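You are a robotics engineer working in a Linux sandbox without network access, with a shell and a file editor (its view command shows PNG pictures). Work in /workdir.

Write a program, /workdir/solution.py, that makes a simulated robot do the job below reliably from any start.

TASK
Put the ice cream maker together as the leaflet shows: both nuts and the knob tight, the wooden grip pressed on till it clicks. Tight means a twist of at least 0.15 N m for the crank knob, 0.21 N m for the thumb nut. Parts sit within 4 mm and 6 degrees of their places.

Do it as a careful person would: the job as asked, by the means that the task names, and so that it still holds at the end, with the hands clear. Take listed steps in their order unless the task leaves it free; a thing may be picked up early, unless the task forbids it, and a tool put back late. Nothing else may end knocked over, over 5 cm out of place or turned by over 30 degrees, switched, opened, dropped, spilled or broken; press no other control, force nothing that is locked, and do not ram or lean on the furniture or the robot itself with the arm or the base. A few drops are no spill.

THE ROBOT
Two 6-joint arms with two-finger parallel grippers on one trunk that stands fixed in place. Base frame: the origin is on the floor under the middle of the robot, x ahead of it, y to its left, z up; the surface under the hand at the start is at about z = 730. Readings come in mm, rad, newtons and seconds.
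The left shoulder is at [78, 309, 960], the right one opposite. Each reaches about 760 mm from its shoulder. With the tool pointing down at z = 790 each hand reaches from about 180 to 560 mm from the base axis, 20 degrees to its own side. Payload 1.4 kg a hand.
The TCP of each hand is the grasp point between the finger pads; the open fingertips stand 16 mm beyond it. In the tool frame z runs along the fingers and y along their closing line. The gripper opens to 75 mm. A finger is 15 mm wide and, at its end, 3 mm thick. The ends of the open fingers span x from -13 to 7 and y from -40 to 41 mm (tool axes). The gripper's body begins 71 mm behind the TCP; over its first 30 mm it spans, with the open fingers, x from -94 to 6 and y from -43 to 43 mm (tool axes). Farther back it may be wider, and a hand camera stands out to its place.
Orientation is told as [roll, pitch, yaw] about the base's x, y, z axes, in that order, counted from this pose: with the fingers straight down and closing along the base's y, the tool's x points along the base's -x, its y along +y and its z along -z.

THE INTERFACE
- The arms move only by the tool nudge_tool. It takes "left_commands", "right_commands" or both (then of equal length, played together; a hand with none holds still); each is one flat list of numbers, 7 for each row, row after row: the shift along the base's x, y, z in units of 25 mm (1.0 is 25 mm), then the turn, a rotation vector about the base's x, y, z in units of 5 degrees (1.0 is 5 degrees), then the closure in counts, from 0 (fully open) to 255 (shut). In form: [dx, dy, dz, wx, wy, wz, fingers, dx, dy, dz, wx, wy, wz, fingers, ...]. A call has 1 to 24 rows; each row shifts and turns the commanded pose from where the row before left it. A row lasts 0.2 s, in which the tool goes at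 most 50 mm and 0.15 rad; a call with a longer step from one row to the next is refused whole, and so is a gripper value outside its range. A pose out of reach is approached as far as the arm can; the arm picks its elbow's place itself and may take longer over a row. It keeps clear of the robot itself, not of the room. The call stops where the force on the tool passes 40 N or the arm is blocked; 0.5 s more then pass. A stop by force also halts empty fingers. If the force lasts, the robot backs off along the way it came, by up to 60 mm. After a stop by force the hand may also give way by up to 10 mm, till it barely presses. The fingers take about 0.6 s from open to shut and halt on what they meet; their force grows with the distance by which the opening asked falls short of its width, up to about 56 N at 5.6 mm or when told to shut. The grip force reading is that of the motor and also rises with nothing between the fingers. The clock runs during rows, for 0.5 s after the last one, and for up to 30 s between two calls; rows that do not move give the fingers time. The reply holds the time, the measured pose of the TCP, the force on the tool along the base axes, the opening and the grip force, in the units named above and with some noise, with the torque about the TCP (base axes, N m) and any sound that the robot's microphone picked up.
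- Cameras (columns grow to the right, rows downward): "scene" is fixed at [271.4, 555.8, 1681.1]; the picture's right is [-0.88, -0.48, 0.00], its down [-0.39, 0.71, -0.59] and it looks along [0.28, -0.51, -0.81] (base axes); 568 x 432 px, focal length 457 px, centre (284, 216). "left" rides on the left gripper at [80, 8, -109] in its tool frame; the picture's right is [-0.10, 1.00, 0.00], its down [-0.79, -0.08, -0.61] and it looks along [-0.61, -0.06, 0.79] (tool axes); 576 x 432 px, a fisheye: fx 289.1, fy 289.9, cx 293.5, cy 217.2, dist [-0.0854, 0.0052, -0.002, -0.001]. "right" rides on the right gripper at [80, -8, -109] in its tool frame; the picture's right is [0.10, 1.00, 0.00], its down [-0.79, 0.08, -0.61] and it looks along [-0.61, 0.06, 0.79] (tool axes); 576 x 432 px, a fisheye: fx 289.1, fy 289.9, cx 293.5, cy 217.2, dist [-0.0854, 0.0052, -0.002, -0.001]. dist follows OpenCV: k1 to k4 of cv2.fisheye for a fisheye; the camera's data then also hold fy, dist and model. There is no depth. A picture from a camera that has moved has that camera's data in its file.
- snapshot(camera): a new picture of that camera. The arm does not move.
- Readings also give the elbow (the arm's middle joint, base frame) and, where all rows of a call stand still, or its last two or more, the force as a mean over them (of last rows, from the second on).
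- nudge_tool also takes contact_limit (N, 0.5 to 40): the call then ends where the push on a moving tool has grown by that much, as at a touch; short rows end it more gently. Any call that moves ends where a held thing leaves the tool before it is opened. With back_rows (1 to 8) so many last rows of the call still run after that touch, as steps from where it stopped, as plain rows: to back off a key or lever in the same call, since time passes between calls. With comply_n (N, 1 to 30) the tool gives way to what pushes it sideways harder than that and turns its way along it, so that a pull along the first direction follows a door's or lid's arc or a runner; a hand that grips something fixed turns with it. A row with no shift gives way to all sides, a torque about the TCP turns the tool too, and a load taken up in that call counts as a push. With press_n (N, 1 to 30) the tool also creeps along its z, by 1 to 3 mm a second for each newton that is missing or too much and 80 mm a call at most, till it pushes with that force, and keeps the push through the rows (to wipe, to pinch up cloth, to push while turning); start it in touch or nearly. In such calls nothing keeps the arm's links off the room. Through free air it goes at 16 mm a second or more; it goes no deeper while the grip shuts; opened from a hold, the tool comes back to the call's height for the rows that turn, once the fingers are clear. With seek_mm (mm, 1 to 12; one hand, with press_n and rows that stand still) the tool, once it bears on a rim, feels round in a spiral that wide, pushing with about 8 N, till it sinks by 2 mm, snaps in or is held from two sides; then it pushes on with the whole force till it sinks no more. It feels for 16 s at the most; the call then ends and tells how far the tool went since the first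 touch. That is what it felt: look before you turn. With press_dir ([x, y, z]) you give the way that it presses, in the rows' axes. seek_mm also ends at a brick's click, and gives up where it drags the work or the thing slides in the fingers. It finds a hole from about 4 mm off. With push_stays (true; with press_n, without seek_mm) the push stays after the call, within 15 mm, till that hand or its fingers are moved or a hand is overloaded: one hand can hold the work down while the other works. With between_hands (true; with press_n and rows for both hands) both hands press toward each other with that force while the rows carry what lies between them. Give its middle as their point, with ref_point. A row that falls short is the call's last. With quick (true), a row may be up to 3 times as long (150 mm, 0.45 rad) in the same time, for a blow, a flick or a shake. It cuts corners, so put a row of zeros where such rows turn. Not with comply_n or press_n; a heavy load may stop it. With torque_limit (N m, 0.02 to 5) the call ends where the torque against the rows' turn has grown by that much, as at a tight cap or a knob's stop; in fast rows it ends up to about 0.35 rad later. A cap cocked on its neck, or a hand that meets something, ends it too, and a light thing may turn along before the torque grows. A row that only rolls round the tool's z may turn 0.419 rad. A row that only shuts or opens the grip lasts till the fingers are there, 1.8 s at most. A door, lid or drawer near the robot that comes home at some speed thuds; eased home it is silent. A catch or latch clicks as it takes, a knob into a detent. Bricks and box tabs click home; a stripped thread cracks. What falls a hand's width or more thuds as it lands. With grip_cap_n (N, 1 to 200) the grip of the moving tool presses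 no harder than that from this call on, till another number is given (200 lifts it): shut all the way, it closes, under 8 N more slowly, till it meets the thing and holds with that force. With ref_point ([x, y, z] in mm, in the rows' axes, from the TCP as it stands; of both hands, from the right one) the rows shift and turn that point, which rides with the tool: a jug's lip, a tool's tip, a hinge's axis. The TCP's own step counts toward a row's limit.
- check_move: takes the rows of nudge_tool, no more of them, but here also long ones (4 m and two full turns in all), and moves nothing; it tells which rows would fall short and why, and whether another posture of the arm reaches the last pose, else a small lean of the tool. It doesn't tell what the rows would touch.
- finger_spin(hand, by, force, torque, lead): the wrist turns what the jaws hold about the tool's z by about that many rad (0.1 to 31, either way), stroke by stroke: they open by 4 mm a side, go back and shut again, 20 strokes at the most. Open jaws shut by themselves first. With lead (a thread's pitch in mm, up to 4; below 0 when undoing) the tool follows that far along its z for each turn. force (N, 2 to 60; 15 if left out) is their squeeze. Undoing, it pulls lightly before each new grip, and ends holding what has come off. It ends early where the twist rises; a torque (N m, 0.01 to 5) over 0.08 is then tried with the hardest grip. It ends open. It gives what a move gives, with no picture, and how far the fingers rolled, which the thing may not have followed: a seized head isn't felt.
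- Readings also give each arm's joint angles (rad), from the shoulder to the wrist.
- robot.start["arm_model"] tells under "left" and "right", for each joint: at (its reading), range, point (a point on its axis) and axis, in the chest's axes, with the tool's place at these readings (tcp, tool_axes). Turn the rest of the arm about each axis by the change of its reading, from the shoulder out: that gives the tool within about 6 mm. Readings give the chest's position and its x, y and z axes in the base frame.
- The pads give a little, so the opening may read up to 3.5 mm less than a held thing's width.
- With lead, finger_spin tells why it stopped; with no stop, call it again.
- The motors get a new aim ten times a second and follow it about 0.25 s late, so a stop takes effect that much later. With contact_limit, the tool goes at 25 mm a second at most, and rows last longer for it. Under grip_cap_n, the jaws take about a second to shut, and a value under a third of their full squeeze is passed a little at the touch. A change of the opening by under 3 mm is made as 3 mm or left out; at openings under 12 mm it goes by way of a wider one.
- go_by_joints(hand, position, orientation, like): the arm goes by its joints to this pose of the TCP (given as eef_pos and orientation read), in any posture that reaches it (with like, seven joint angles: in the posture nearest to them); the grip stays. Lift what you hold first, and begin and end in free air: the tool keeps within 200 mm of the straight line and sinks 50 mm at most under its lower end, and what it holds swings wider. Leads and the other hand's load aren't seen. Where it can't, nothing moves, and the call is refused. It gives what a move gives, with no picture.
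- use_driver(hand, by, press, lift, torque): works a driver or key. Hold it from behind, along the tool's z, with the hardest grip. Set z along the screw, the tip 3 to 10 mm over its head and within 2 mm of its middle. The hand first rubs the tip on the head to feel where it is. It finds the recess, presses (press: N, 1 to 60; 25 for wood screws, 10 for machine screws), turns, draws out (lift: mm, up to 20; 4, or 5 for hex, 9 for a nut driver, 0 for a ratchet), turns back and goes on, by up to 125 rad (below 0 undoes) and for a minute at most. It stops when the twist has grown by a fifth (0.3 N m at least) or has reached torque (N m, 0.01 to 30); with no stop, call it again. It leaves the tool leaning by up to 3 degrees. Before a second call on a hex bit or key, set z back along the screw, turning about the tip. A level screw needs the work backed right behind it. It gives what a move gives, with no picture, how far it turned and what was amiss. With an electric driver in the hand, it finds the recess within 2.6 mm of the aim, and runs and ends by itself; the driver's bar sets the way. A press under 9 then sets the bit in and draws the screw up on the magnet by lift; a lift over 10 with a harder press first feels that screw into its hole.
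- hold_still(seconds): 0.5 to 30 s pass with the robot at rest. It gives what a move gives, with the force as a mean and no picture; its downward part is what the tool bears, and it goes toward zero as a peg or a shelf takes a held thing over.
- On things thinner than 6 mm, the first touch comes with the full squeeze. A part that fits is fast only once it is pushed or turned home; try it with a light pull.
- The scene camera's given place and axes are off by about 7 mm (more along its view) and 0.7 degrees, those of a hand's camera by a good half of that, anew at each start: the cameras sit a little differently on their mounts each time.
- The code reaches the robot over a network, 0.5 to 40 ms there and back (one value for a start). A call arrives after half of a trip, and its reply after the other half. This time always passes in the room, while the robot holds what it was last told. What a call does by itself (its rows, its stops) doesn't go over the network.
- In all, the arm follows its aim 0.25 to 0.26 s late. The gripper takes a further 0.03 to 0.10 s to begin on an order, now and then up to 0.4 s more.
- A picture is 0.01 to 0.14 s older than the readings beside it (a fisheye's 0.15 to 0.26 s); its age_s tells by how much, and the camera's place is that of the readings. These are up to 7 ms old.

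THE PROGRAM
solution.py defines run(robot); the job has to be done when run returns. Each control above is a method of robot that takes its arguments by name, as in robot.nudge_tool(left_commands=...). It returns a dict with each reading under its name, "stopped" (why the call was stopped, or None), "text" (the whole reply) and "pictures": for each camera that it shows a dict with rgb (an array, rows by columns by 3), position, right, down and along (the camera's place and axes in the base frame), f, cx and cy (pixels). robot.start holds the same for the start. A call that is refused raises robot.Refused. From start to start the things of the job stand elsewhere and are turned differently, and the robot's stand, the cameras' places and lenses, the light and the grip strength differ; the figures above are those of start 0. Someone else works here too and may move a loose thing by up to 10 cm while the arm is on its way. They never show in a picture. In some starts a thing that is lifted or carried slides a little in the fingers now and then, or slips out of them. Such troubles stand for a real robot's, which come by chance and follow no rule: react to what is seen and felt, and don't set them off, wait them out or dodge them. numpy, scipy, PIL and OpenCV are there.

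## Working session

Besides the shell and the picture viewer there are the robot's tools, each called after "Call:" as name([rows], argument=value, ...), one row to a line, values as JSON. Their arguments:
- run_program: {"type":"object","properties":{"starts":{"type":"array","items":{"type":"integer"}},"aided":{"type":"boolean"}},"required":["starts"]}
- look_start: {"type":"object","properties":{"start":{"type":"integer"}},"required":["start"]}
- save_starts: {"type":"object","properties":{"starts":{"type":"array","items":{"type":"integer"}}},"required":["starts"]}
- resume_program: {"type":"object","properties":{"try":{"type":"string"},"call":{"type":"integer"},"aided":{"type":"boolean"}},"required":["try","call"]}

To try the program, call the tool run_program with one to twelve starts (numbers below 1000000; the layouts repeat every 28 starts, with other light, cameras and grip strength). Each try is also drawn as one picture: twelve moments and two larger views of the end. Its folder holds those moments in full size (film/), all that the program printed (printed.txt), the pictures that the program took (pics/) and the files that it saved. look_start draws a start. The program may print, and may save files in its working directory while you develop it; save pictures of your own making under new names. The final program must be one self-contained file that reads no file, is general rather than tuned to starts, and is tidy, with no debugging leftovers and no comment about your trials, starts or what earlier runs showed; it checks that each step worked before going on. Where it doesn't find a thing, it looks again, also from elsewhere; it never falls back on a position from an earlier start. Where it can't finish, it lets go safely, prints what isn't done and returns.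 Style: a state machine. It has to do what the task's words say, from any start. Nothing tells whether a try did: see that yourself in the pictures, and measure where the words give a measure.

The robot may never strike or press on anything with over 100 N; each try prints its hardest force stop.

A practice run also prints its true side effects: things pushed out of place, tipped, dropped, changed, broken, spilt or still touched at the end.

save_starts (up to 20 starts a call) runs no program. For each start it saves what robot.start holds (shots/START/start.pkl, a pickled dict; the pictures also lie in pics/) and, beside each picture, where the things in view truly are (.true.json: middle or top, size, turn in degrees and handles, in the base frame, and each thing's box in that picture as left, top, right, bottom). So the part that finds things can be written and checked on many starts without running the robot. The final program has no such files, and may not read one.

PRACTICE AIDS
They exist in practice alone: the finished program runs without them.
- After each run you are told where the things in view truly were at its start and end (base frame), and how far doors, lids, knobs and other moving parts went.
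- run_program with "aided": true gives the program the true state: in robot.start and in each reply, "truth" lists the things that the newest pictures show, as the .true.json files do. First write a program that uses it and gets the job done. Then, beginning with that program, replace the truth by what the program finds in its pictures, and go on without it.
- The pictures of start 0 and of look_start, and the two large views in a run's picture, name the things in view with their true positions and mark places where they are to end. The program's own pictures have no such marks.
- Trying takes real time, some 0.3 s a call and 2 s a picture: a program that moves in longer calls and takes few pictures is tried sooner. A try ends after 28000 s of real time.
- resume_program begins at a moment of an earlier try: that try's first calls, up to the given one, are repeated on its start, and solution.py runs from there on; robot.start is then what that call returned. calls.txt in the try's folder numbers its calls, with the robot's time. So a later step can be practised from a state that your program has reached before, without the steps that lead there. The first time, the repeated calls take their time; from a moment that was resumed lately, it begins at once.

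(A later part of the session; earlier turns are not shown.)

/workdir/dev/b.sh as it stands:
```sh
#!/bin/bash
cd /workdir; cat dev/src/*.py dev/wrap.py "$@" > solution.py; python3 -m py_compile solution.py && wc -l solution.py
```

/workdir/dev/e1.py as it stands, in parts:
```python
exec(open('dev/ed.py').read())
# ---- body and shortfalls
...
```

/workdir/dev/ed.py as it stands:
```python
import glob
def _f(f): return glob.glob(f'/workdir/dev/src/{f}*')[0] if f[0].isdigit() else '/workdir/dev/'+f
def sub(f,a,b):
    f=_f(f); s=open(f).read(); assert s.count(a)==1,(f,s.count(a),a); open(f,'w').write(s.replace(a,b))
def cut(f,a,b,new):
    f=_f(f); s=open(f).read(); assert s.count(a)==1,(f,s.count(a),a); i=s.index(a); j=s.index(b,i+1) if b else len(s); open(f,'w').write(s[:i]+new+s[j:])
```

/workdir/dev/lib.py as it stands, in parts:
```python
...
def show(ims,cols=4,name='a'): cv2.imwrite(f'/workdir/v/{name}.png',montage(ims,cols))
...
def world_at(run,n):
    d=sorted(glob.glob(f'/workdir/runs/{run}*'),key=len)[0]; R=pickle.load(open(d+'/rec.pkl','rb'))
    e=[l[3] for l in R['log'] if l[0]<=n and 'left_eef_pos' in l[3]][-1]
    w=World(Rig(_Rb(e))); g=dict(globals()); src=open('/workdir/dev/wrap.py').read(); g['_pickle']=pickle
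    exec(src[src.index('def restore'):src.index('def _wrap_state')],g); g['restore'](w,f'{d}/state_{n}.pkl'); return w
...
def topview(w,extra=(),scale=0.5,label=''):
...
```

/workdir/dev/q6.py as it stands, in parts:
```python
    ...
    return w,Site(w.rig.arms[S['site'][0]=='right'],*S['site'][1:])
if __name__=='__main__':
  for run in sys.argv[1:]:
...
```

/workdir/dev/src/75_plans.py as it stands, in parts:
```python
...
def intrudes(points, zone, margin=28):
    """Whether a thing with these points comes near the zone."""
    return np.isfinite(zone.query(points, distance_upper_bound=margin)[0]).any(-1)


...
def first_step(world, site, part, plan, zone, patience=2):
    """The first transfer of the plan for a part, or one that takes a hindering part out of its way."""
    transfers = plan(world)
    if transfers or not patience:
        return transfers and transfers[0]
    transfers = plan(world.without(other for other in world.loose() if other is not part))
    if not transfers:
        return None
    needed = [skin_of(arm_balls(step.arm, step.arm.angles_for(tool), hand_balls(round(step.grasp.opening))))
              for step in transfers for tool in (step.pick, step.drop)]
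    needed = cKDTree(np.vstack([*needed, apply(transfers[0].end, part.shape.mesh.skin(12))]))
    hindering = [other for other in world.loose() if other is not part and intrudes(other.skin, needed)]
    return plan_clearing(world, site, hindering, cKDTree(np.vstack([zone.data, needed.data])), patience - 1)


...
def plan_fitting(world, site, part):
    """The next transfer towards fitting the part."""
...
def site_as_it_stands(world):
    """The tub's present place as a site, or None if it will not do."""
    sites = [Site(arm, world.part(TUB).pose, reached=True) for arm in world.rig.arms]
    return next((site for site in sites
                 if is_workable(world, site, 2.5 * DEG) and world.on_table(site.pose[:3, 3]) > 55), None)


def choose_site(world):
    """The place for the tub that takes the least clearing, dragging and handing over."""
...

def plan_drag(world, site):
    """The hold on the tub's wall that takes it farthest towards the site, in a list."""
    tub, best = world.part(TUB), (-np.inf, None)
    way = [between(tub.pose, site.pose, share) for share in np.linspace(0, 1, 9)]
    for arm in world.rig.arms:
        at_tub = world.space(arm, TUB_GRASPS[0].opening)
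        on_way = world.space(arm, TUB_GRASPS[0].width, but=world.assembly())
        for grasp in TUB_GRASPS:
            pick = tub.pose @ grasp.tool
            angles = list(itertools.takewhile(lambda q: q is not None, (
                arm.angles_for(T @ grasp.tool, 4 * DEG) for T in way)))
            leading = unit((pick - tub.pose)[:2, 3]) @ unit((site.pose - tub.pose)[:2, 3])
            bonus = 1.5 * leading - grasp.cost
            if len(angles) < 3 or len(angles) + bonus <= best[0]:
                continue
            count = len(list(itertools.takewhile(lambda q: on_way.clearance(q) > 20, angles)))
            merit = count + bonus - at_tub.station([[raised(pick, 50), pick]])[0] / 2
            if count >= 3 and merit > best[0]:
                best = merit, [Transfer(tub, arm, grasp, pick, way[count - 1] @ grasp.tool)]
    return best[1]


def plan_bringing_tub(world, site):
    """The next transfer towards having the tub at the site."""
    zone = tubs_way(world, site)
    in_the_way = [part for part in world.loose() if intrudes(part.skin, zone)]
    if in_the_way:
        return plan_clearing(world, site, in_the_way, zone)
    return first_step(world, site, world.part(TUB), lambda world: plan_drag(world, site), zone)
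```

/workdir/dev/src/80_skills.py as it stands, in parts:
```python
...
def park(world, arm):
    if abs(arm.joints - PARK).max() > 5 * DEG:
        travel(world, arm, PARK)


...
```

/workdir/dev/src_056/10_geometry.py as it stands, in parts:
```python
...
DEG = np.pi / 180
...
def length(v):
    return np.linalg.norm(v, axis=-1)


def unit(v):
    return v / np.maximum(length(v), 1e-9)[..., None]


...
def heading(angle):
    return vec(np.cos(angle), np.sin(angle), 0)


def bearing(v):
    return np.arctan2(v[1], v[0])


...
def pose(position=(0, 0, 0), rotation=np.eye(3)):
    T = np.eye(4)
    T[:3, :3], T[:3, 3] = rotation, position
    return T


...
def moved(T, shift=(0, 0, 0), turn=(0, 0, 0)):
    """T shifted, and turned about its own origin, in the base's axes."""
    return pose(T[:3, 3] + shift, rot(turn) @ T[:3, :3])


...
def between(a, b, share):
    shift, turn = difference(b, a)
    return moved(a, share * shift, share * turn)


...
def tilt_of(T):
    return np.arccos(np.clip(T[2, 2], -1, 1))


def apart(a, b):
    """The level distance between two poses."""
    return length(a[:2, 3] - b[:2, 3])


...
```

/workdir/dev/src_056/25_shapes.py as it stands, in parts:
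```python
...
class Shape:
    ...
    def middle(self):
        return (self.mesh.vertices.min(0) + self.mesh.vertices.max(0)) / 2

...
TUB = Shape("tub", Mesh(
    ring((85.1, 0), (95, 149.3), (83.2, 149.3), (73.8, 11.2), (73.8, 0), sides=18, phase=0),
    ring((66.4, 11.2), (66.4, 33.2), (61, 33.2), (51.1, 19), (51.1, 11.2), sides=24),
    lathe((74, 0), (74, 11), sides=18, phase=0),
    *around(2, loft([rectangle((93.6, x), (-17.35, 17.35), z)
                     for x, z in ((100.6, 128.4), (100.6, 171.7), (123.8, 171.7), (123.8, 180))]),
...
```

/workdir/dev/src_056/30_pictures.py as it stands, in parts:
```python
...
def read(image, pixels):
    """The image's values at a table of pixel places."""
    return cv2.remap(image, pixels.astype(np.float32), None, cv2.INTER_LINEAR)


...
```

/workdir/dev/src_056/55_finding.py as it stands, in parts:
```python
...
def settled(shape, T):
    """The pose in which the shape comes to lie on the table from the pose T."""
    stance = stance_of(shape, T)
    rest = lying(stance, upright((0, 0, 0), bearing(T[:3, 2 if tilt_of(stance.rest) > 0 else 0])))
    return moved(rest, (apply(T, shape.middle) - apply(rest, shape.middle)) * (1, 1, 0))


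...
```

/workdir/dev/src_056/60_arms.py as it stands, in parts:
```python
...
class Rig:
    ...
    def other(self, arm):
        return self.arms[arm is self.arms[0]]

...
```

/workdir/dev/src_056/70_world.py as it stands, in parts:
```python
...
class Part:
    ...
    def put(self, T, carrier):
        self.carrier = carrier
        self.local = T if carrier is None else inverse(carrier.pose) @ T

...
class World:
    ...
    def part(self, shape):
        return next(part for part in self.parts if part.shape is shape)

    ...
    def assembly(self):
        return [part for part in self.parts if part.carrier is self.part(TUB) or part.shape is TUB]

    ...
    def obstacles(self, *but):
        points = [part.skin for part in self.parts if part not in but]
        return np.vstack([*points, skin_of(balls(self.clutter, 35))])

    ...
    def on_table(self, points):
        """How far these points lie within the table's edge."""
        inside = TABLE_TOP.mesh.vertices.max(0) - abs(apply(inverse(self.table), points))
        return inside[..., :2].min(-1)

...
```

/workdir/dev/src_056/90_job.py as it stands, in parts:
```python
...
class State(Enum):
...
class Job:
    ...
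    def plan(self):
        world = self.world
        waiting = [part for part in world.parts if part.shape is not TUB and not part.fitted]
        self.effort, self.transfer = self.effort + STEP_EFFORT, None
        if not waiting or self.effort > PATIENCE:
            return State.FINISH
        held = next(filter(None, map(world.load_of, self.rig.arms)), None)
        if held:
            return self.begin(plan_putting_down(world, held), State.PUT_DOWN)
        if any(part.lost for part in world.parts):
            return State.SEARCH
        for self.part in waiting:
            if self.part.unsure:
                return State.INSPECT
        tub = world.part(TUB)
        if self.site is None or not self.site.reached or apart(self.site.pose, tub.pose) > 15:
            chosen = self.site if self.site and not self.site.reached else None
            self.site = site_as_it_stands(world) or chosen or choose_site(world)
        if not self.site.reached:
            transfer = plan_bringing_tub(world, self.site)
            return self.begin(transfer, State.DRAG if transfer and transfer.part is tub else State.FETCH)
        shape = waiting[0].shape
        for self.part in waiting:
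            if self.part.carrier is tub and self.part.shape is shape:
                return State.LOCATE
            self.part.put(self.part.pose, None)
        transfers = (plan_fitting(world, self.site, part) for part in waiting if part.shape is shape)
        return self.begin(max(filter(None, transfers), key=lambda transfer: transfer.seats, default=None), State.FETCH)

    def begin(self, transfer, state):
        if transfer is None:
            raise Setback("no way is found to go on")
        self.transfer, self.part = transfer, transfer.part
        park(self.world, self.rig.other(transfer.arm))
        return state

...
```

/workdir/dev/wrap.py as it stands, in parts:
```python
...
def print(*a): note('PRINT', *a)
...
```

```bash
cd /workdir; cat dev/lib.py; cat dev/m.py; cat dev/wrap.py
```

```text
"""dev helpers: loads the final-code modules and adds drawing / parameter fitting"""
import pickle,glob,sys,time,json,os
import numpy as np
for _f in sorted(glob.glob('/workdir/dev/src/*.py')): exec(compile(open(_f).read(),_f,'exec'))
np.set_printoptions(precision=2,suppress=True,linewidth=220)
SIDE={'left':1,'right':-1}
def montage(ims,cols):
    h=max(i.shape[0] for i in ims); w=max(i.shape[1] for i in ims)
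    rows=(len(ims)+cols-1)//cols
    M=np.zeros((rows*h,cols*w,3),np.uint8)
    for k,i in enumerate(ims): M[k//cols*h:k//cols*h+i.shape[0],k%cols*w:k%cols*w+i.shape[1]]=i
    return M
def draw(pic,items,scenery=(),size=420,centre=None,half=None,gamma=0.7,fingers=True,label='',step=1,cols=None):
    tr=[]
    for mesh,T in items:
        oth=[(m,t) for m,t in items if m is not mesh or t is not T]
        tr.append(Trace(mesh,T,pic,[*scenery,*oth,*(pic.hand(mesh) if fingers else [])],1500).pixels)
    P=np.vstack(tr) if tr else np.zeros((0,2))
    if centre is None:
        if len(P)==0: centre,half=vec(288,216),288
        else: centre=(P.min(0)+P.max(0))/2; half=half or (P.max(0)-P.min(0)).max()/2*1.15+8
    s=size/(2*half); A=np.array([[s,0,size/2-s*centre[0]],[0,s,size/2-s*centre[1]]])
    im=cv2.warpAffine((255*(pic.rgb[:,:,::-1]/255)**gamma).astype(np.uint8),A,(size,size),flags=cv2.INTER_CUBIC)
    for k,p in enumerate(tr):
        for u in (p@A[:,:2].T+A[:,2])[::step]: cv2.circle(im,tuple((u*16).round().astype(int)),12,(cols or [(255,0,255),(255,255,0),(0,255,255),(255,80,0)])[k%len(cols or 'abcd')],-1,cv2.LINE_AA,4)
    cv2.putText(im,label,(3,14),0,0.45,(0,255,255),1)
    return im
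def show(ims,cols=4,name='a'): cv2.imwrite(f'/workdir/v/{name}.png',montage(ims,cols))
def fitparams(build,P,sig,obs,poses,doubts,reaches=(5,4,3,2.5,2,2,2),scen=None,picdoubt=None):
    """build(P,k)->Mesh for observation k; obs: list of (picture, pose index); poses fitted too"""
    names=list(sig); P=dict(P); P0=dict(P); n=len(names); pri=list(poses); poses=list(poses); m=len(poses)
    for reach in reaches:
        cache={}; Js=[];PL=[];ST=[]
        for k,(pic,g) in enumerate(obs):
            key=round(pic.opening) if build.__code__.co_argcount>1 else 0
            if key not in cache:
                b=(lambda p:build(p,pic)) if build.__code__.co_argcount>1 else build
                M=b(P); cache[key]=M,np.array([(b({**P,a:P[a]+0.01}).vertices-M.vertices)/0.01 for a in names])
            M,dV=cache[key]; T=poses[g]
            t=Trace(M,T,pic,(scen(k,poses) if scen else pic.hand()),900)
            if len(t.pixels)<4: continue
            X=apply(inverse(T),t.points); a,b=M.vertices[M.edges[:,0]],M.vertices[M.edges[:,1]]
            u=np.clip(((X[:,None]-a)*(b-a)).sum(-1)/((b-a)**2).sum(-1),0,1); e=length(a+u[...,None]*(b-a)-X[:,None]).argmin(1); u=u[np.arange(len(e)),e][:,None]
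            D=(dV[:,M.edges[e,0]]*(1-u)+dV[:,M.edges[e,1]]*u)@T[:3,:3].T
            J=np.zeros((len(X),n+6*m)); J[:,:n]=np.einsum('pni,ni->np',D,t.rates[:,:3]); J[:,n+6*g:n+6*g+6]=t.rates
            pl,st=t.peaks(reach); Js.append(J);PL.append(pl);ST.append(st)
        J,pl,st=map(np.vstack,(Js,PL,ST)); import scipy.linalg as sl
        K=sl.block_diag(np.diag([1/sig[a]**2 for a in names]),*[np.linalg.inv(d) for d in doubts])
        gone=np.r_[[P[a]-P0[a] for a in names],np.concatenate([np.concatenate(difference(a,b)) for a,b in zip(poses,pri)])]; x=np.zeros(len(K)); r=np.arange(len(J))
        for w in np.geomspace(reach/2,max(reach/4,0.6),6):
            lk=st*np.exp(-0.5*((pl-(J@x)[:,None])/w)**2); b=lk.argmax(1); W=J.T*lk[r,b]; H=K+W@J; x=np.linalg.solve(H,W@pl[r,b]-K@gone)
        for i,a in enumerate(names): P[a]+=x[i]
        poses=[moved(T,x[n+6*g:][:3],x[n+6*g:][3:6]) for g,T in enumerate(poses)]
    sd=np.sqrt(np.diag(np.linalg.inv(H)))
    print('support %.2f'%lk.max(1).mean(),' '.join(f'{a}={P[a]:.2f}({sd[i]:.2f})' for i,a in enumerate(names)))
    return P,poses
def old_dataset(run,cache=True):
    f=f'/workdir/runs/{run}/cal.pkl'
    L=[l for l in pickle.load(open(f'/workdir/runs/{run}/log.pkl','rb')) if l['hand']!='scene' and l['tag']!='hand']
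    P=[]; truth={}
    for l in L:
        h=l['hand']; s=SIDE[h]; R=l['read']
        q=inverse_kinematics(s,pose(R[h+'_eef_pos'],Rotation.from_euler('xyz',R[h+'_orientation']).as_matrix()@FINGERS_DOWN))
        q=(q+np.delete(R[h+'_joint angles'],2))/2
        qc=inverse_kinematics(s,pose(*l['cmd'][h])) if 'cmd' in l else None
        q=q+sag(s,q,(q-qc) if qc is not None else np.zeros(6)); T=forward(s,q)
        P.append(Picture(l['pic']['rgb'],Lens(l['pic']),s,q,R[h+'_gripper_width'],T,T@nominal_mount(s))); P[-1].tag=l['tag']
        for t in l['truth'] or []: truth.setdefault((t['name'],tuple(np.round(np.array(t['centre'])/30))),t)
    if cache and os.path.exists(f): res,C=pickle.load(open(f,'rb'))
    else:
        res=calibrate(P); C=[(p.tool,p.camera) for p in P]; pickle.dump((res,C),open(f,'wb'))
    for p,(a,b) in zip(P,C): p.tool,p.camera=a,b
    return P,list(truth.values()),res
def load(run):
    d=sorted(glob.glob(f'/workdir/runs/{run}*'),key=len)[0]; R=pickle.load(open(d+'/rec.pkl','rb'))
    F=sorted((f for f in glob.glob(d+'/pics/*.png') if not os.path.basename(f).startswith('000')),key=lambda f:int(os.path.basename(f).split('_')[0]))
    F=F[len(F)-len(R['pics']):]; P=[]
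    for e,f in zip(R['pics'],F):
        rgb=cv2.imread(f)[:,:,::-1].copy(); p=Picture(rgb,Lens({**e['shot'],'rgb':rgb}),e['side'],e['joints'],e['opening'],e['tool'],e['camera']); p.n=e['n']; p.truth=e['truth']; P.append(p)
    return P,R,d
def survey(run,cache=True):
    P,R,d=load(run); P=P[:20]; f=d+'/cal.pkl'; truth={}
    for p in P:
        for t in p.truth or []: truth.setdefault((t['name'],tuple(t['centre'])),t)
    if cache and os.path.exists(f): res,C=pickle.load(open(f,'rb'))
    else:
        res=calibrate(P); C=[(p.tool,p.camera) for p in P]; pickle.dump((res,C),open(f,'wb'))
    for p,(a,b) in zip(P,C): p.tool,p.camera=a,b
    return P,list(truth.values()),res
def tpose(t):
    T=upright((*t['centre'][:2],TABLE),t['yaw']*DEG); return T
def planeview(pic,T,origin,ux,uy,rx,ry,res,grid=10,gamma=0.7):
    xs=np.arange(rx[0],rx[1],res); ys=np.arange(ry[1],ry[0],-res)
    X=vec(*origin)+xs[None,:,None]*vec(*ux)+ys[:,None,None]*vec(*uy)
    im=cv2.remap((255*(pic.rgb[:,:,::-1]/255)**gamma).astype(np.uint8),pic.project(apply(T,X)).astype(np.float32),None,cv2.INTER_CUBIC)
    for x in range(int(np.ceil(rx[0]/grid)*grid),int(rx[1]),grid):
        u=int((x-rx[0])/res); cv2.putText(im,str(x),(u-8,10),0,0.3,(0,0,255),1)
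        for y in range(int(np.ceil(ry[0]/grid)*grid),int(ry[1]),grid): cv2.circle(im,(u,int((ry[1]-y)/res)),1,(255,0,255),-1)
    for y in range(int(np.ceil(ry[0]/grid)*grid),int(ry[1]),grid): cv2.putText(im,str(y),(0,int((ry[1]-y)/res)+3),0,0.3,(0,0,255),1)
    return im
def sideview(pic,T,at,rx,rz,res,grid=10):
    e=apply(inverse(T),pic.eye)-vec(*at); u=unit(np.cross(UP,e)); return planeview(pic,T,at,u,UP,rx,rz,res,grid)
_BUSH=Mesh(lathe((15,0),(15,9),(7,9),(7,0),hollow=True))
def to_truth(P,truth):
    """moves the pictures of a dataset into the truth's frame (yaw and shift from bushing and can)"""
    A=[];B=[]
    for t in truth:
        m={'cream can':Mesh(lathe((50,0),(50,140),(48.5,140),(48.5,2))),'white bushing':_BUSH}.get(t['name'])
        if m is None: continue
        T=tpose(t); c=vec(*t['centre']); pics=sorted([p for p in P if p.sees(c[None],p.hand())[0]],key=lambda p:length(p.eye-c))[:12]
        r=max((fit(m,moved(T,(dx,dy,-4)),spread(6,4),pics) for dx in (-12,0,12) for dy in (-14,0,14)),key=lambda r:r.support)
        A.append(r.pose[:3,3]); B.append(T[:3,3])
        if m is _BUSH: k=len(A)-1
    a=wrap(bearing(B[1]-B[0])-bearing(A[1]-A[0])); G=pose(B[k]-rot_z(a)@A[k],rot_z(a))
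    return G
def in_truth(run):
    P,truth,res=survey(run) if run[:3]>'011' else old_dataset(run); f=glob.glob(f'/workdir/runs/{run}')[0]+'/G.pkl'
    if not os.path.exists(f): pickle.dump(to_truth(P,truth),open(f,'wb'))
    G=pickle.load(open(f,'rb'))
    for p in P: p.tool,p.camera=G@p.tool,G@p.camera
    return P,truth,G
class _Rb:
    Refused=RuntimeError
    def __init__(s,start): s.start=start; s.n=0
def world_at(run,n):
    d=sorted(glob.glob(f'/workdir/runs/{run}*'),key=len)[0]; R=pickle.load(open(d+'/rec.pkl','rb'))
    e=[l[3] for l in R['log'] if l[0]<=n and 'left_eef_pos' in l[3]][-1]
    w=World(Rig(_Rb(e))); g=dict(globals()); src=open('/workdir/dev/wrap.py').read(); g['_pickle']=pickle
    exec(src[src.index('def restore'):src.index('def _wrap_state')],g); g['restore'](w,f'{d}/state_{n}.pkl'); return w
SH={s.name:s for s in list(globals().values()) if isinstance(s,Shape)}
def pic_at(run,n):
    P,R,d=load(run); k=[i for i,p in enumerate(P) if p.n>=n][0]; p=P[k]; p.e=R['pics'][k]; return p
def shot(run,n,names=None,over=True,**kw):
    """picture n with the fits made in it (or the believed poses of the named parts)"""
    p=pic_at(run,n); F={f[0]:f[2] for f in p.e['fits']}
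    items=[(SH[a].mesh,T) for a,T in F.items() if not names or a in names]+[(SH[a].mesh,T) for a,_,_,T in p.e['parts'] if names and a in names and a not in F]
    if 'at' in kw:
        nm,pt=kw.pop('at'); T=F.get(nm,[T for a,_,_,T in p.e['parts'] if a==nm][0]); kw['centre']=p.project(apply(T,pt))
    return draw(p,items if over else [],label=f'{n}',**kw)
def replay(run,side='left',aim0=None):
    """motor angles, aims (by summing the rows), wrench for each call"""
    d=sorted(glob.glob(f'/workdir/runs/{run}*'),key=len)[0]; R=pickle.load(open(d+'/rec.pkl','rb')); out=[]; s=SIDE[side]; C=None if aim0 is None else forward(s,aim0)
    for n,name,kw,e in R['log']:
        if 'left_eef_pos' not in e: continue
        a=Rig(_Rb(e)).arms[side=='right']
        if name=='nudge_tool' and side+'_commands' in kw and C is not None:
            for r in np.reshape(kw[side+'_commands'],(-1,7)): C=moved(C,r[:3]*25,r[3:6]*5*DEG)
        if C is None or e['stopped'] or 'press_n' in kw: C=forward(s,a.motors)
        out.append((n,name,a.motors,inverse_kinematics(s,C),np.r_[a.force,a.torque],e))
    return out
TRUE_NAME={'wooden tub':'tub','cream can':'can','dasher':'dasher','can lid':'lid','top frame':'top frame','thumb nut':'thumb nut','white bushing':'bushing','crank':'crank','crank knob':'knob','wooden grip':'wooden grip'}
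def truths(s):
    th={}
    for k in (s%28,s%28+28):
        for f in glob.glob(f'/workdir/shots/{k}/pics/000_*.true.json'):
            for t in json.load(open(f))['things']:
                if not any(o['name']==t['name'] and length(vec(*o['centre'])-t['centre'])<15 for o in th.values()): th[len(th)]=t
    return list(th.values())
def topview(w,extra=(),scale=0.5,label=''):
    im=np.full((int(900*scale),int(1500*scale),3),255,np.uint8); px=lambda P:np.int32(np.c_[(850-P[:,1])*scale,(900-P[:,0])*scale])
    cv2.polylines(im,[px(apply(w.table,TABLE_TOP.mesh.vertices[4:8]))],True,(150,150,150))
    for p in w.parts:
        for u in px(p.skin[::3]): cv2.circle(im,tuple(u),0,(200,80,0))
    for u in px(w.clutter): cv2.circle(im,tuple(u),1,(0,160,0))
    for s in (1,-1):
        for r in (5,340,488): cv2.circle(im,tuple(px(arm_base(s)[None])[0]),int(r*scale),(200,200,200))
    for shape,T in extra:
        for u in px(apply(T,shape.mesh.skin(4))[::3]): cv2.circle(im,tuple(u),0,(0,0,255))
    cv2.putText(im,label,(3,14),0,0.5,(0,0,0),1); return im
def srun(s): return [os.path.basename(d) for d in sorted(glob.glob(f'/workdir/runs/03[01]_start{s}')+glob.glob(f'/workdir/runs/029_start{s}'))][-1]
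def states(run):
    d=sorted(glob.glob(f'/workdir/runs/{run}*'),key=len)[0]; return sorted(int(f.split('_')[-1][:-4]) for f in glob.glob(d+'/state_*.pkl'))
def load_range(run,lo,hi):
    d=sorted(glob.glob(f'/workdir/runs/{run}*'),key=len)[0]; R=pickle.load(open(d+'/rec.pkl','rb'))
    F=sorted((f for f in glob.glob(d+'/pics/*.png') if not os.path.basename(f).startswith('000')),key=lambda f:int(os.path.basename(f).split('_')[0]))
    F=F[len(F)-len(R['pics']):]; P=[]
    for e,f in zip(R['pics'],F):
        if not lo<=e['n']<=hi: continue
        rgb=cv2.imread(f)[:,:,::-1].copy(); p=Picture(rgb,Lens({**e['shot'],'rgb':rgb}),e['side'],e['joints'],e['opening'],e['tool'],e['camera']); p.n=e['n']; p.truth=e['truth']; p.e=e; P.append(p)
    return P
"""m.py run [from call] [to call] [-r keep rolls] [-t keep tub sightings]: compact notes"""
import sys,re,glob
a=[x for x in sys.argv[1:] if not x.startswith('-')]; d=sorted(glob.glob(f'/workdir/runs/{a[0]}*'),key=len)[0]
lo=int(a[1]) if len(a)>1 else 0; hi=int(a[2]) if len(a)>2 else 1e9; rolls=[]
def flush():
    global rolls
    if len(rolls)>5 and '-r' not in sys.argv: print(rolls[0]); print(f'   ..{len(rolls)-4} rolls'); print(*rolls[-3:],sep='\n')
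    elif rolls: print(*rolls,sep='\n')
    rolls=[]
for l in open(d+'/notes.txt'):
    m=re.match(r'\[(\d+) \d+s\](.*)',l)
    if not m: print(l.rstrip()[:200]); continue
    n=int(m[1]); t=re.sub(r'\s+',' ',m[2]).replace('[ ','[').replace(' ]',']').strip()
    t=re.sub(r'-?0\.(?=[ \]])','0',t).replace('the commanded pose is now the measured one','').replace('thumb nut','nut')
    if not lo<=n<=hi: continue
    if '-s' in sys.argv and t.startswith(('see','lower','roll','RELEASE','PLAN','INSERT','PUT_DOWN','SCREW','RECOVER','CHECK')) and 'NONE' not in t: continue
    if t.startswith('see tub') and 'NONE' not in t and '-t' not in sys.argv: continue
    if t.startswith('roll'): rolls.append(f'{n} {t}'); continue
    flush(); print(n,t[:170])
flush()


# ======== dev wrapper ========
import pickle as _pickle, time as _time, traceback as _tb, os as _os, builtins as _bi
np.set_printoptions(precision=2, suppress=True, linewidth=200)
class Recorder:
    def __init__(s, robot):
        s._r = robot; s.start = robot.start; s.Refused = robot.Refused; s.n = 0; s.log = []; s.truth = None; s.pics = 0; s.wall = 0; s.t = 0
    def __getattr__(s, name):
        def call(**kw):
            s.n += 1; t0 = _time.time()
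            r = getattr(s._r, name)(**kw); s.wall += _time.time() - t0
            e = {k: v for k, v in r.items() if k != 'pictures'}; s.t = r.get('time', s.t)
            if name == 'snapshot':
                s.pics += 1; s.truth = r.get('truth')
                e['shot'] = {k: v for k, v in r['pictures'][kw['camera']].items() if k != 'rgb'}
            else:
                e.pop('truth', None)
                odd = [l for l in r['text'].split('\n') if (l.split(':')[0] not in r or 'reach' in l or 'heard' in l) and 'joints allow' not in l and l.strip()]
                if odd: note('  TEXT', *odd)
            s.log.append((s.n, name, kw, e))
            return r
        return call
PICS = []; DEV = {}
def note(*a):
    R = DEV['R']; open('notes.txt', 'a').write(' '.join([f'[{R.n} {R.t:.0f}s]', *[f'{x:.2f}' if isinstance(x, (float, np.floating)) else str(x) for x in a]]) + '\n')
def print(*a): note('PRINT', *a)
_look = Arm.look
def _parts(w):
    ix = lambda c: None if c is None else c.name if isinstance(c, Arm) else w.parts.index(c)
    return [(p.shape.name, p.local, ix(p.carrier), p.pose) for p in w.parts]
def _logged_look(self, *a, **k):
    p = _look(self, *a, **k); R = self.rig.robot
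    p.n = R.n; p.truth = R.truth
    PICS.append(dict(n=R.n, k=R.pics, side=p.side, joints=p.joints, opening=p.opening, tool=p.tool, camera=p.camera, truth=R.truth, shot=R.log[-1][3]['shot'], parts=_parts(DEV['job'].world), fits=[]))
    return p
Arm.look = _logged_look
_fit = fit
def _name(mesh): return ([s.name for s in globals().values() if isinstance(s, Shape) and s.mesh is mesh] + ['tub'])[0]
def fit(mesh, prior, doubt, pictures, scenery=()):
    r = _fit(mesh, prior, doubt, pictures, scenery)
    if len(PICS) > DEV['survey'] and len(pictures) < 4: PICS[-1]['fits'].append((_name(mesh), prior, r.pose, r.support, r.count))
    return r
_sighting = sighting
def sighting(mesh, prior, doubt, picture, scenery, *a, **k):
    n = len(PICS[-1]['fits']); T = _sighting(mesh, prior, doubt, picture, scenery, *a, **k); F = PICS[-1]['fits'][n:]
    F = F[:1] + sorted(F[1:], key=lambda f: f[3])[-1:]
    if T is not None: PICS[-1]['fits'].append((_name(mesh), prior, T, 0, 0))
    s, t = difference(F[-1][2] if T is None else T, prior)
    note('  see', _name(mesh), *['%.2f/%d' % f[3:] for f in F], s.round(1), (t / DEG).round(1), 'NONE' if T is None else ''); return T
_lower = lower
def lower(arm, way, height, push=4.0):
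    n = DEV['R'].n; h0 = arm.pose[2, 3] - way(0)[2, 3]; left = _lower(arm, way, height, push); s, t = difference(arm.pose, way(left))
    note(' lower from %.1f to %.1f (%.1f) in' % (h0, left, height), DEV['R'].n - n, s[:2].round(1), (t / DEG).round(1)); return left
_roll = Screwing.roll
def _logged_roll(self, end, way=None, push=0.0, speed=1.0, **o):
    r = _roll(self, end, way, push, speed, **o); s, t = difference(self.arm.pose, (way or self.at)(self.angle))
    note('  roll %.0f at %.0f h %.1f Tz %.2f' % (end / DEG, self.angle / DEG, self.height, self.arm.torque[2]), s.round(1), 'w', self.arm.opening, 'STOP' if r else ''); return r
Screwing.roll = _logged_roll
def checkpoint(job, state):
    world, rig = job.world, job.rig; R = rig.robot
    if not R.log or R.log[-1][1] == 'snapshot': rig.call('hold_still', seconds=0.5)
    t = job.transfer; own = {k: v for k, v in job.__dict__.items() if k not in ('rig', 'world', 'site', 'transfer', 'part')}
    S = dict(n=R.n, stand=rig.stand, table=world.table, clutter=world.clutter, parts=_parts(world), flags=[(p.fitted, p.lost, p.unsure, p.turned) for p in world.parts], state=state, own=_pickle.dumps(own) if _plain(own) else None,
             site=job.site and (job.site.arm.name, job.site.pose, job.site.reached), transfer=t and (world.parts.index(t.part), t.arm.name, (t.grasp.tool, t.grasp.width, t.grasp.cost), t.pick, t.drop, t.seats), ends=t and (None, t.end), part=job.part and world.parts.index(job.part),
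             arms=[{k: v for k, v in a.__dict__.items() if k != 'rig'} for a in rig.arms])
    _pickle.dump(S, open(f'state_{R.n}.pkl', 'wb')); _pickle.dump(dict(log=R.log, pics=PICS), open('rec.pkl', 'wb'))
def _plain(x):
    try: _pickle.dumps(x); return True
    except Exception: return False
def restore(world, path, job=None):
    S = _pickle.load(open(path, 'rb')); rig = world.rig; rig.robot.n = S['n']; rig.stand = S['stand']; world.table = S['table']; world.clutter = S['clutter']
    for a, d in zip(rig.arms, S['arms']): a.__dict__.update(d); a.take_readings(); a.held_width = d.get('held_width', a.opening)
    shapes = {s.name: s for s in globals().values() if isinstance(s, Shape)}
    world.parts = [Part(shapes[n], L) for n, L, c, _ in S['parts']]
    for p, (_, _, c, _) in zip(world.parts, S['parts']): p.carrier = None if c is None else world.parts[c] if isinstance(c, int) else rig.arms[c == 'right']
    for p, f in zip(world.parts, S.get('flags', [])): p.fitted, p.lost, p.unsure, p.turned = (*f, False, False)[:4]
    if job and S.get('site'): job.site = Site(rig.arms[S['site'][0] == 'right'], *S['site'][1:])
    if job and S.get('transfer'): t = S['transfer']; job.transfer = Transfer(world.parts[t[0]], rig.arms[t[1] == 'right'], Grasp(*t[2]), *t[3:]); job.transfer.end = S['ends'][1]; job.part = world.parts[S.get('part') or t[0]]
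    if job and S.get('own'): job.__dict__.update(_pickle.loads(S['own']))
    return S.get('state', 'PLAN')
def _wrap_state(name):
    method = getattr(Job, name.lower())
    def wrapped(self):
        t = self.transfer
        if name != 'SURVEY' and (DEV['R'].log or name != DEV.get('first')): checkpoint(self, name)
        note(name, *(['%s %s lean %.0f' % (t.part.shape.name, t.arm.name, 180 - tilt_of(t.pick) / DEG), t.pick[:2, 3].round(), '->', t.drop[:2, 3].round()] if t and name in ('FETCH', 'DRAG') else []))
        if name == 'PLAN' and self.part and self.part.fitted: truth_rel(self.world, self.part)
        if DEV.get('until') and DEV['until'](self, name): return State.END
        lost = [p for p in self.world.parts if p.lost]
        try:
            try: return method(self)
            finally:
                if name == 'SEARCH': truth_lost(lost)
                if name == 'INSPECT': truth_lost([self.part], 4)
        except Setback: note('  at', *[f'{f.name}:{f.lineno}' for f in _tb.extract_tb(_sys.exc_info()[2])[1:]]); raise
    setattr(Job, name.lower(), wrapped)
import sys as _sys
for _s in State:
    if _s is not State.END: _wrap_state(_s.name)
def run(robot):
    R = DEV['R'] = Recorder(robot); t0 = _time.time(); c0 = _time.process_time(); job = DEV['job'] = Job(R); DEV['survey'] = 20
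    try:
        state = 'SURVEY'
        if robot.start['time'] > 1:
            state = DEV['first'] = restore(job.world, RESUME(robot.start), job); DEV['survey'] = 0
        job.run(State[DEV.get('force', state)])
    except Exception: _bi.print(_tb.format_exc()[-700:]); note(_tb.format_exc())
    _pickle.dump(dict(log=R.log, pics=PICS), open('rec.pkl', 'wb'))
    _bi.print('calls', R.n, 'wall %.0f cpu %.0f' % (_time.time() - t0, _time.process_time() - c0), 'fitted', sum(p.fitted for p in job.world.parts), *[l.split('PRINT')[1].strip()[:110] for l in open('notes.txt') if 'PRINT' in l][-5:])
def RESUME(start):
    """the saved state whose joints are those of this moment"""
    import glob
    q = np.r_[np.delete(start['left_joint angles'], 2), np.delete(start['right_joint angles'], 2)]; best = (9, None)
    for f in sorted(glob.glob(f'/workdir/runs/{DEV.get("from", "")}*/state_*.pkl')):
        S = _pickle.load(open(f, 'rb')); d = abs(np.r_[S['arms'][0]['motors'], S['arms'][1]['motors']] - q).max()
        if d < best[0] + 1e-9: best = (d, f)
    note('RESUME', *best); return best[1]
TRUE = {'wooden tub': 100.5, 'cream can': 72.5, 'dasher': 112, 'can lid': 14, 'top frame': 14, 'thumb nut': 7, 'white bushing': 4.5, 'crank': 18, 'crank knob': 9.5, 'wooden grip': 26}
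def truth_rel(world, part):
    tr = DEV['R'].truth or []; tub = [t for t in tr if t['name'] == 'wooden tub']
    if not tub: return
    T = upright((*tub[0]['centre'][:2], 730), tub[0]['yaw'] * DEG)
    for t in tr:
        c = apply(inverse(T), t['centre'])
        if t['name'] in TRUE and part.shape.name in t['name'] and length(c[:2]) < 130:
            note('   truth', t['name'], (c - (0, 0, TRUE[t['name']])).round(1), 'yaw', round(t['yaw'] - tub[0]['yaw'], 1), 'tilt', t.get('tilt'))

def truth_lost(lost, n=20):
    for p in lost:
        T = {(t['name'], tuple(t['centre'])): t for e in PICS[-n:] for t in e['truth'] or [] if p.shape.name in t['name'] and t['name'] in TRUE}
        print('lost', p.shape.name, 'no' if p.lost else (p.middle.round(), round(tilt_of(p.pose) / DEG)), 'true', *[(t['centre'], t.get('tilt')) for t in T.values()])
```

```bash
cd /workdir; python3 dev/m.py 057_start61 405 560 | cut -c1-190; python3 - <<'EOF'
exec(open('dev/lib.py').read())
w=world_at('057_start61',735)
for p in w.parts: print(p.shape.name,p.middle.round(),round(tilt_of(p.pose)/DEG),p.fitted,p.lost,p.unsure,p.has_fallen)
show([topview(w,[],0.7)],1)
EOF
```

```text
406 lower from 62.6 to -1.2 (0.0) in 9 [-1.3 -0.8] [0 0.3 -0.3]
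410 CHECK
412 see top frame 0.72/501 [0.4 -0.8 0.1] [0 -0.2 0.1]
413 PLAN
413 truth top frame [-1. -0.3 181.] yaw 0.00 tilt 0
414 FETCH nut right lean 0 [516. -42.] -> [260 -40]
418 see nut 0.74/99 [-0.7 1.9 0.4] [0 0 0]
425 see nut 0.65/109 [0.4 -0.9 -0.4] [-0.1 -0.7 0]
426 PUT_DOWN
430 see nut 0.57/107 [0 0 -0.8] [-1.9 2. 0]
434 lower from 7.4 to -1.9 (-2.0) in 3 [0.4 0] [0.1 -0.1 -0.1]
440 see nut 0.71/101 [-0.2 -1.3 -0.3] [0 0 0]
441 PLAN
442 FETCH nut left lean 0 [260 -41.] -> [373. 120]
445 see nut 0.77/98 [-0.6 -1.4 1.7] [0 0 0]
453 see nut 0.62/105 [-0.3 0.6 1.6] [-1.1 -0.2 0]
454 INSERT
455 TEXT heard: thud
455 at insert:2570 travel:1950 swing:1011 send:994
455 PRINT Setback: the left arm did not get through (stopped in row 16 (left hand): the held thing left the tool; ).
455 RECOVER
461 PLAN
461 SEARCH
522 PRINT lost nut (array([292., 190., 731.]), 0) true ([307.0, 171.0, 737.0], 180) ([465.0, -319.0, 737.0], 0)
523 PLAN
523 INSPECT
529 PRINT lost nut (array([289., 194., 736.]), 180) true ([307.0, 171.0, 737.0], 180) ([465.0, -319.0, 737.0], 0)
530 PLAN
530 FETCH nut right lean 0 [478. -292.] -> [260 -40]
533 see nut 0.70/104 [1.6 -2.7 0.3] [0 0 0]
540 see nut 0.64/110 [-0.1 0.3 0.1] [0 0 0.1]
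541 PUT_DOWN
544 see nut 0.62/112 [0 0 0] [0.9 -0.8 0]
549 lower from 7.5 to -0.9 (-2.0) in 4 [-0.2 -1.8] [-0.2 0.1 0.1]
555 see nut 0.63/105 [0.2 -0.4 -0.6] [0 0 0]
556 PLAN
557 FETCH nut left lean 0 [260 -42.] -> [373. 120]
560 see nut 0.69/98 [-0.4 -0.5 2.1] [0 0 0]
tub [398. 223. 832.] 0 False False False False
can [398. 223. 816.] 0 True False False False
dasher [398. 223. 860.] 0 True False False False
lid [398. 223. 895.] 0 True False False False
top frame [398. 223. 926.] 0 True False False False
thumb nut [289. 194. 736.] 180 False False False True
thumb nut [379. 117. 929.] 0 True False False False
bushing [248. 100. 733.] 0 False False False False
crank [ 331. -176.  748.] 0 False False False False
knob [362.   7. 739.] 0 False False False False
wooden grip [ 314. -272.  743.] 87 False False False False
```

View /workdir/v/a.png

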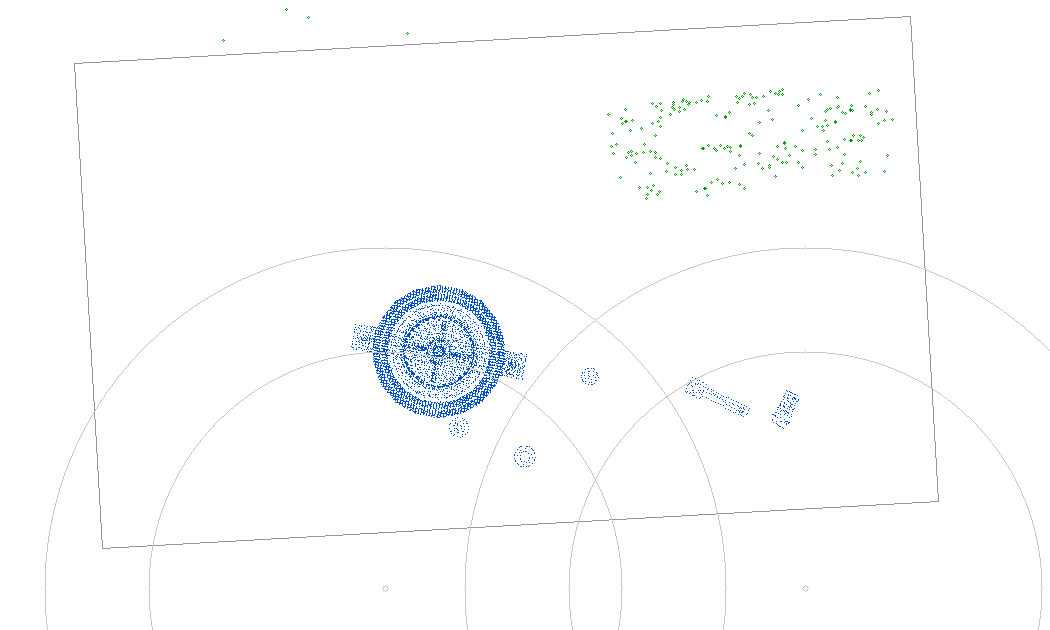

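```bash
cd /workdir; python3 - <<'EOF'
exec(open('dev/ed.py').read())
sub('75','''    """The first transfer of the plan for a part, or one that takes a hindering part out of its way."""''',
'''    """The first transfer of the plan for a part, or one that takes a hindering part or the tub out of its way."""''')
sub('75','''    if not transfers:
        return None
    needed =''','''    if not transfers:
        return plan_making_room(world, part)
    needed =''')
sub('75','''def plan_drag(world, site):
    """The hold on the tub's wall that takes it farthest towards the site, in a list."""
    tub, best = world.part(TUB), (-np.inf, None)
    way = [between(tub.pose, site.pose, share) for share in np.linspace(0, 1, 9)]''','''def plan_drag(world, end):
    """The hold on the tub's wall that takes it farthest towards this pose, in a list."""
    tub, best = world.part(TUB), (-np.inf, None)
    way = [between(tub.pose, end, share) for share in np.linspace(0, 1, 9)]''')
sub('75','''unit((site.pose - tub.pose)[:2, 3])''','''unit((end - tub.pose)[:2, 3])''')
sub('75','''lambda world: plan_drag(world, site), zone)''','''lambda world: plan_drag(world, site.pose), zone)''')
sub('75','''def plan_bringing_tub(world, site):''','''def plan_making_room(world, part):
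    """A drag of the tub over free table, away from a part that lies too near it to be taken."""
    tub = world.part(TUB)
    if part is tub or not intrudes(part.skin, cKDTree(tub.skin), 110):
        return None
    centre = tub.pose[:3, 3]
    points = (world.obstacles(*world.assembly()) - centre) * (1, 1, 0)
    for reach, angle in itertools.product((100, 50), (0, 20, -20, 40, -40, 60, -60, 80, -80)):
        way = heading(bearing(centre - part.middle) + angle * DEG)
        gaps = length(points - np.clip(points @ way, 0, reach)[:, None] * way)
        if np.all(gaps > np.minimum(length(points) - 3, 125)) and world.on_table(centre + reach * way) > 75:
            for transfer in plan_drag(world, moved(tub.pose, reach * way)) or ():
                return transfer
    return None


def plan_bringing_tub(world, site):''')
sub('90','''            transfer = plan_bringing_tub(world, self.site)
            return self.begin(transfer, State.DRAG if transfer and transfer.part is tub else State.FETCH)
''','''            return self.begin(plan_bringing_tub(world, self.site))
''')
sub('90','''default=None), State.FETCH)''','''default=None))''')
sub('90','''    def begin(self, transfer, state):''','''    def begin(self, transfer, state=State.FETCH):''')
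sub('90','''        park(self.world, self.rig.other(transfer.arm))
        return state''','''        park(self.world, self.rig.other(transfer.arm))
        return State.DRAG if self.part.shape is TUB else state''')
EOF
bash dev/b.sh; cat > dev/q7.py <<'EOF'
"""offline: a part lies next to the tub; can the planner go on?"""
exec(open('dev/lib.py').read())
def lean(T): return round((180-tilt_of(T)/DEG)*(-1 if T[2,0]>0.1 else 1))
def go(w,part,out):
    tub=w.part(TUB); site=None
    for k in range(16):
        if site is None or not site.reached or apart(site.pose,tub.pose)>15:
            chosen=site if site and not site.reached else None
            site=site_as_it_stands(w) or chosen or choose_site(w)
        t=plan_fitting(w,site,part) if site.reached else plan_bringing_tub(w,site)
        if not t: return 'FAIL'
        if t.seats: return 'ok'
        out.append(f'({t.part.shape.name[-4:].strip()} {t.arm.name[0]}{lean(t.pick)} {t.end[:2,3].round().astype(int)})'); t.part.put(settled(t.part.shape,t.end),None)
    return 'LOOP'
if __name__=='__main__':
    w=world_at('057_start61',735); out=[]; print(go(w,w.parts[5],out),*out)
EOF
python3 dev/q7.py; python3 dev/m.py 057_start60 1010 1600 | grep -v "see " | cut -c1-150 | head -90
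```

```text
2785 solution.py
ok (tub l15 [482 246]) (nut l-35 [260   7]) (tub l4 [393 229]) (nut r42 [262  -1])
1016 CHECK
1019 PLAN
1019 truth crank knob [0.4 1.4 230.5] yaw 63.00 tilt 0
1020 FETCH wooden grip right lean 25 [402. -522.] -> [259. 141.]
1033 INSERT
1049 lower from 27.1 to 25.1 (2.0) in 2 [-2. 2.3] [4.3 1.2 0.7]
1058 lower from 28.4 to 26.4 (2.0) in 2 [-1.8 1.8] [4.4 1.8 0.6]
1067 lower from 28.5 to 26.7 (2.0) in 2 [-1.6 1.1] [3.9 2.5 0.1]
1076 lower from 28.4 to 26.4 (2.0) in 2 [-1.6 1.3] [3.9 2.7 0.3]
1085 lower from 28.8 to 26.4 (2.0) in 2 [0.1 1.9] [3.8 1.7 0.1]
1094 lower from 28.7 to 26.8 (2.0) in 2 [-0.3 1.9] [3.7 1.6 0.1]
1103 lower from 29.6 to 26.9 (2.0) in 2 [1.3 2.] [4. 1.2 0]
1112 lower from 29.1 to 27.0 (2.0) in 2 [-0.2 2.8] [4. 1.6 0.2]
1121 lower from 29.0 to 27.1 (2.0) in 2 [-0.1 3.8] [4.3 1.7 0.2]
1130 lower from 29.8 to 27.7 (2.0) in 2 [0.9 3.6] [4.4 0.5 0.2]
1139 lower from 30.5 to 28.5 (2.0) in 2 [-1.5 2.8] [4.1 2.2 0.2]
1148 lower from 30.3 to 28.5 (2.0) in 2 [-1.2 2.1] [3.8 2.2 0.2]
1157 lower from 31.1 to 29.1 (2.0) in 2 [0.7 2.1] [4. 1.2 0.1]
1166 lower from 34.0 to 31.8 (2.0) in 2 [-0.5 3.3] [4.4 1.4 0.2]
1175 lower from 34.0 to 32.4 (2.0) in 2 [-1.1 2.9] [4.7 2. 0.6]
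1184 lower from 33.3 to 31.5 (2.0) in 2 [1.6 5.5] [5.4 0.1 0.8]
1193 lower from 31.3 to 29.4 (2.0) in 2 [-0.2 5.1] [5.3 0 0.7]
1202 lower from 31.8 to 29.9 (2.0) in 2 [-1.8 2.8] [4.6 1.9 0.6]
1211 lower from 32.1 to 30.4 (2.0) in 2 [1.4 3.7] [5. 1.1 0.5]
1220 lower from 31.5 to 29.5 (2.0) in 2 [0.9 4.] [5. 1. 0.5]
1229 lower from 30.4 to 28.7 (2.0) in 2 [-0.7 1.5] [4.7 2.5 0.3]
1238 lower from 31.2 to 28.8 (2.0) in 2 [2.2 2.8] [4.9 1.1 0.1]
1247 lower from 30.7 to 28.9 (2.0) in 2 [-0.1 3.4] [5.2 1.1 0.6]
1256 lower from 32.1 to 29.9 (2.0) in 2 [1.9 4.] [4.8 1. 0.1]
1258 at insert:2572 insert:2182
1258 PRINT Setback: the wooden grip does not go home.
1258 RECOVER
1263 PLAN
1263 PUT_DOWN
1275 lower from 5.5 to 0.3 (-2.0) in 3 [0 0.2] [0 0 0.2]
1284 PLAN
1284 FETCH wooden grip right lean 10 [255. -45.] -> [257. 137.]
1300 INSERT
1316 lower from 28.5 to 24.0 (2.0) in 2 [0.5 2.] [2.2 -2.2 1.2]
1325 lower from 27.1 to 23.6 (2.0) in 2 [1. 2.4] [2. -2.1 1.]
1334 lower from 28.2 to 24.2 (2.0) in 2 [2.1 2.8] [2.3 -2.4 0.8]
1343 lower from 28.1 to 24.4 (2.0) in 2 [1.5 3.2] [2.2 -2.8 0.7]
1352 lower from 26.9 to 24.0 (2.0) in 2 [0.4 2.3] [2.4 -2.2 1.3]
1362 lower from 30.4 to 23.9 (2.0) in 3 [1.3 3.2] [2.5 -2.3 1.]
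1371 lower from 28.0 to 24.3 (2.0) in 2 [1.8 2.5] [1.7 -2. 0.8]
1380 lower from 27.8 to 24.1 (2.0) in 2 [3.1 2.] [2.5 -2.7 0.8]
1389 lower from 28.5 to 23.8 (2.0) in 2 [1.6 1.9] [2.1 -2.1 1.]
1398 lower from 28.1 to 24.7 (2.0) in 2 [2.3 2.5] [1.8 -2.5 0.5]
1408 lower from 31.2 to 24.3 (2.0) in 3 [2. 3.5] [2.6 -2.8 1.1]
1417 lower from 29.1 to 24.6 (2.0) in 2 [2.8 3.5] [1.9 -2.4 0.6]
1427 lower from 29.9 to 23.7 (2.0) in 3 [1.7 2.3] [2.4 -2.4 0.9]
1436 lower from 28.3 to 24.6 (2.0) in 2 [1.8 2.9] [2.4 -2.7 0.9]
1446 lower from 30.5 to 24.0 (2.0) in 3 [1.8 2.4] [2.2 -2.6 0.8]
1455 lower from 27.2 to 24.9 (2.0) in 2 [1.8 2.1] [2.3 -2.6 0.9]
1465 lower from 30.8 to 23.6 (2.0) in 3 [1.7 4.] [2.5 -2.2 0.7]
1474 lower from 28.7 to 23.3 (2.0) in 2 [-0.2 2.4] [2. -2. 1.1]
1486 lower from 28.8 to -0.6 (2.0) in 5 [2. 2.1] [1.1 -1.5 0.4]
1492 PRESS
1504 lower from 2.0 to 1.0 (-1.0) in 2 [-1.1 -0.2] [-0.3 -0.5 -0.1]
1507 TEXT heard: snap
1510 CHECK
1513 PLAN
1513 truth wooden grip [-38.6 59.9 229.] yaw -86.00 tilt 0
1513 FINISH
```

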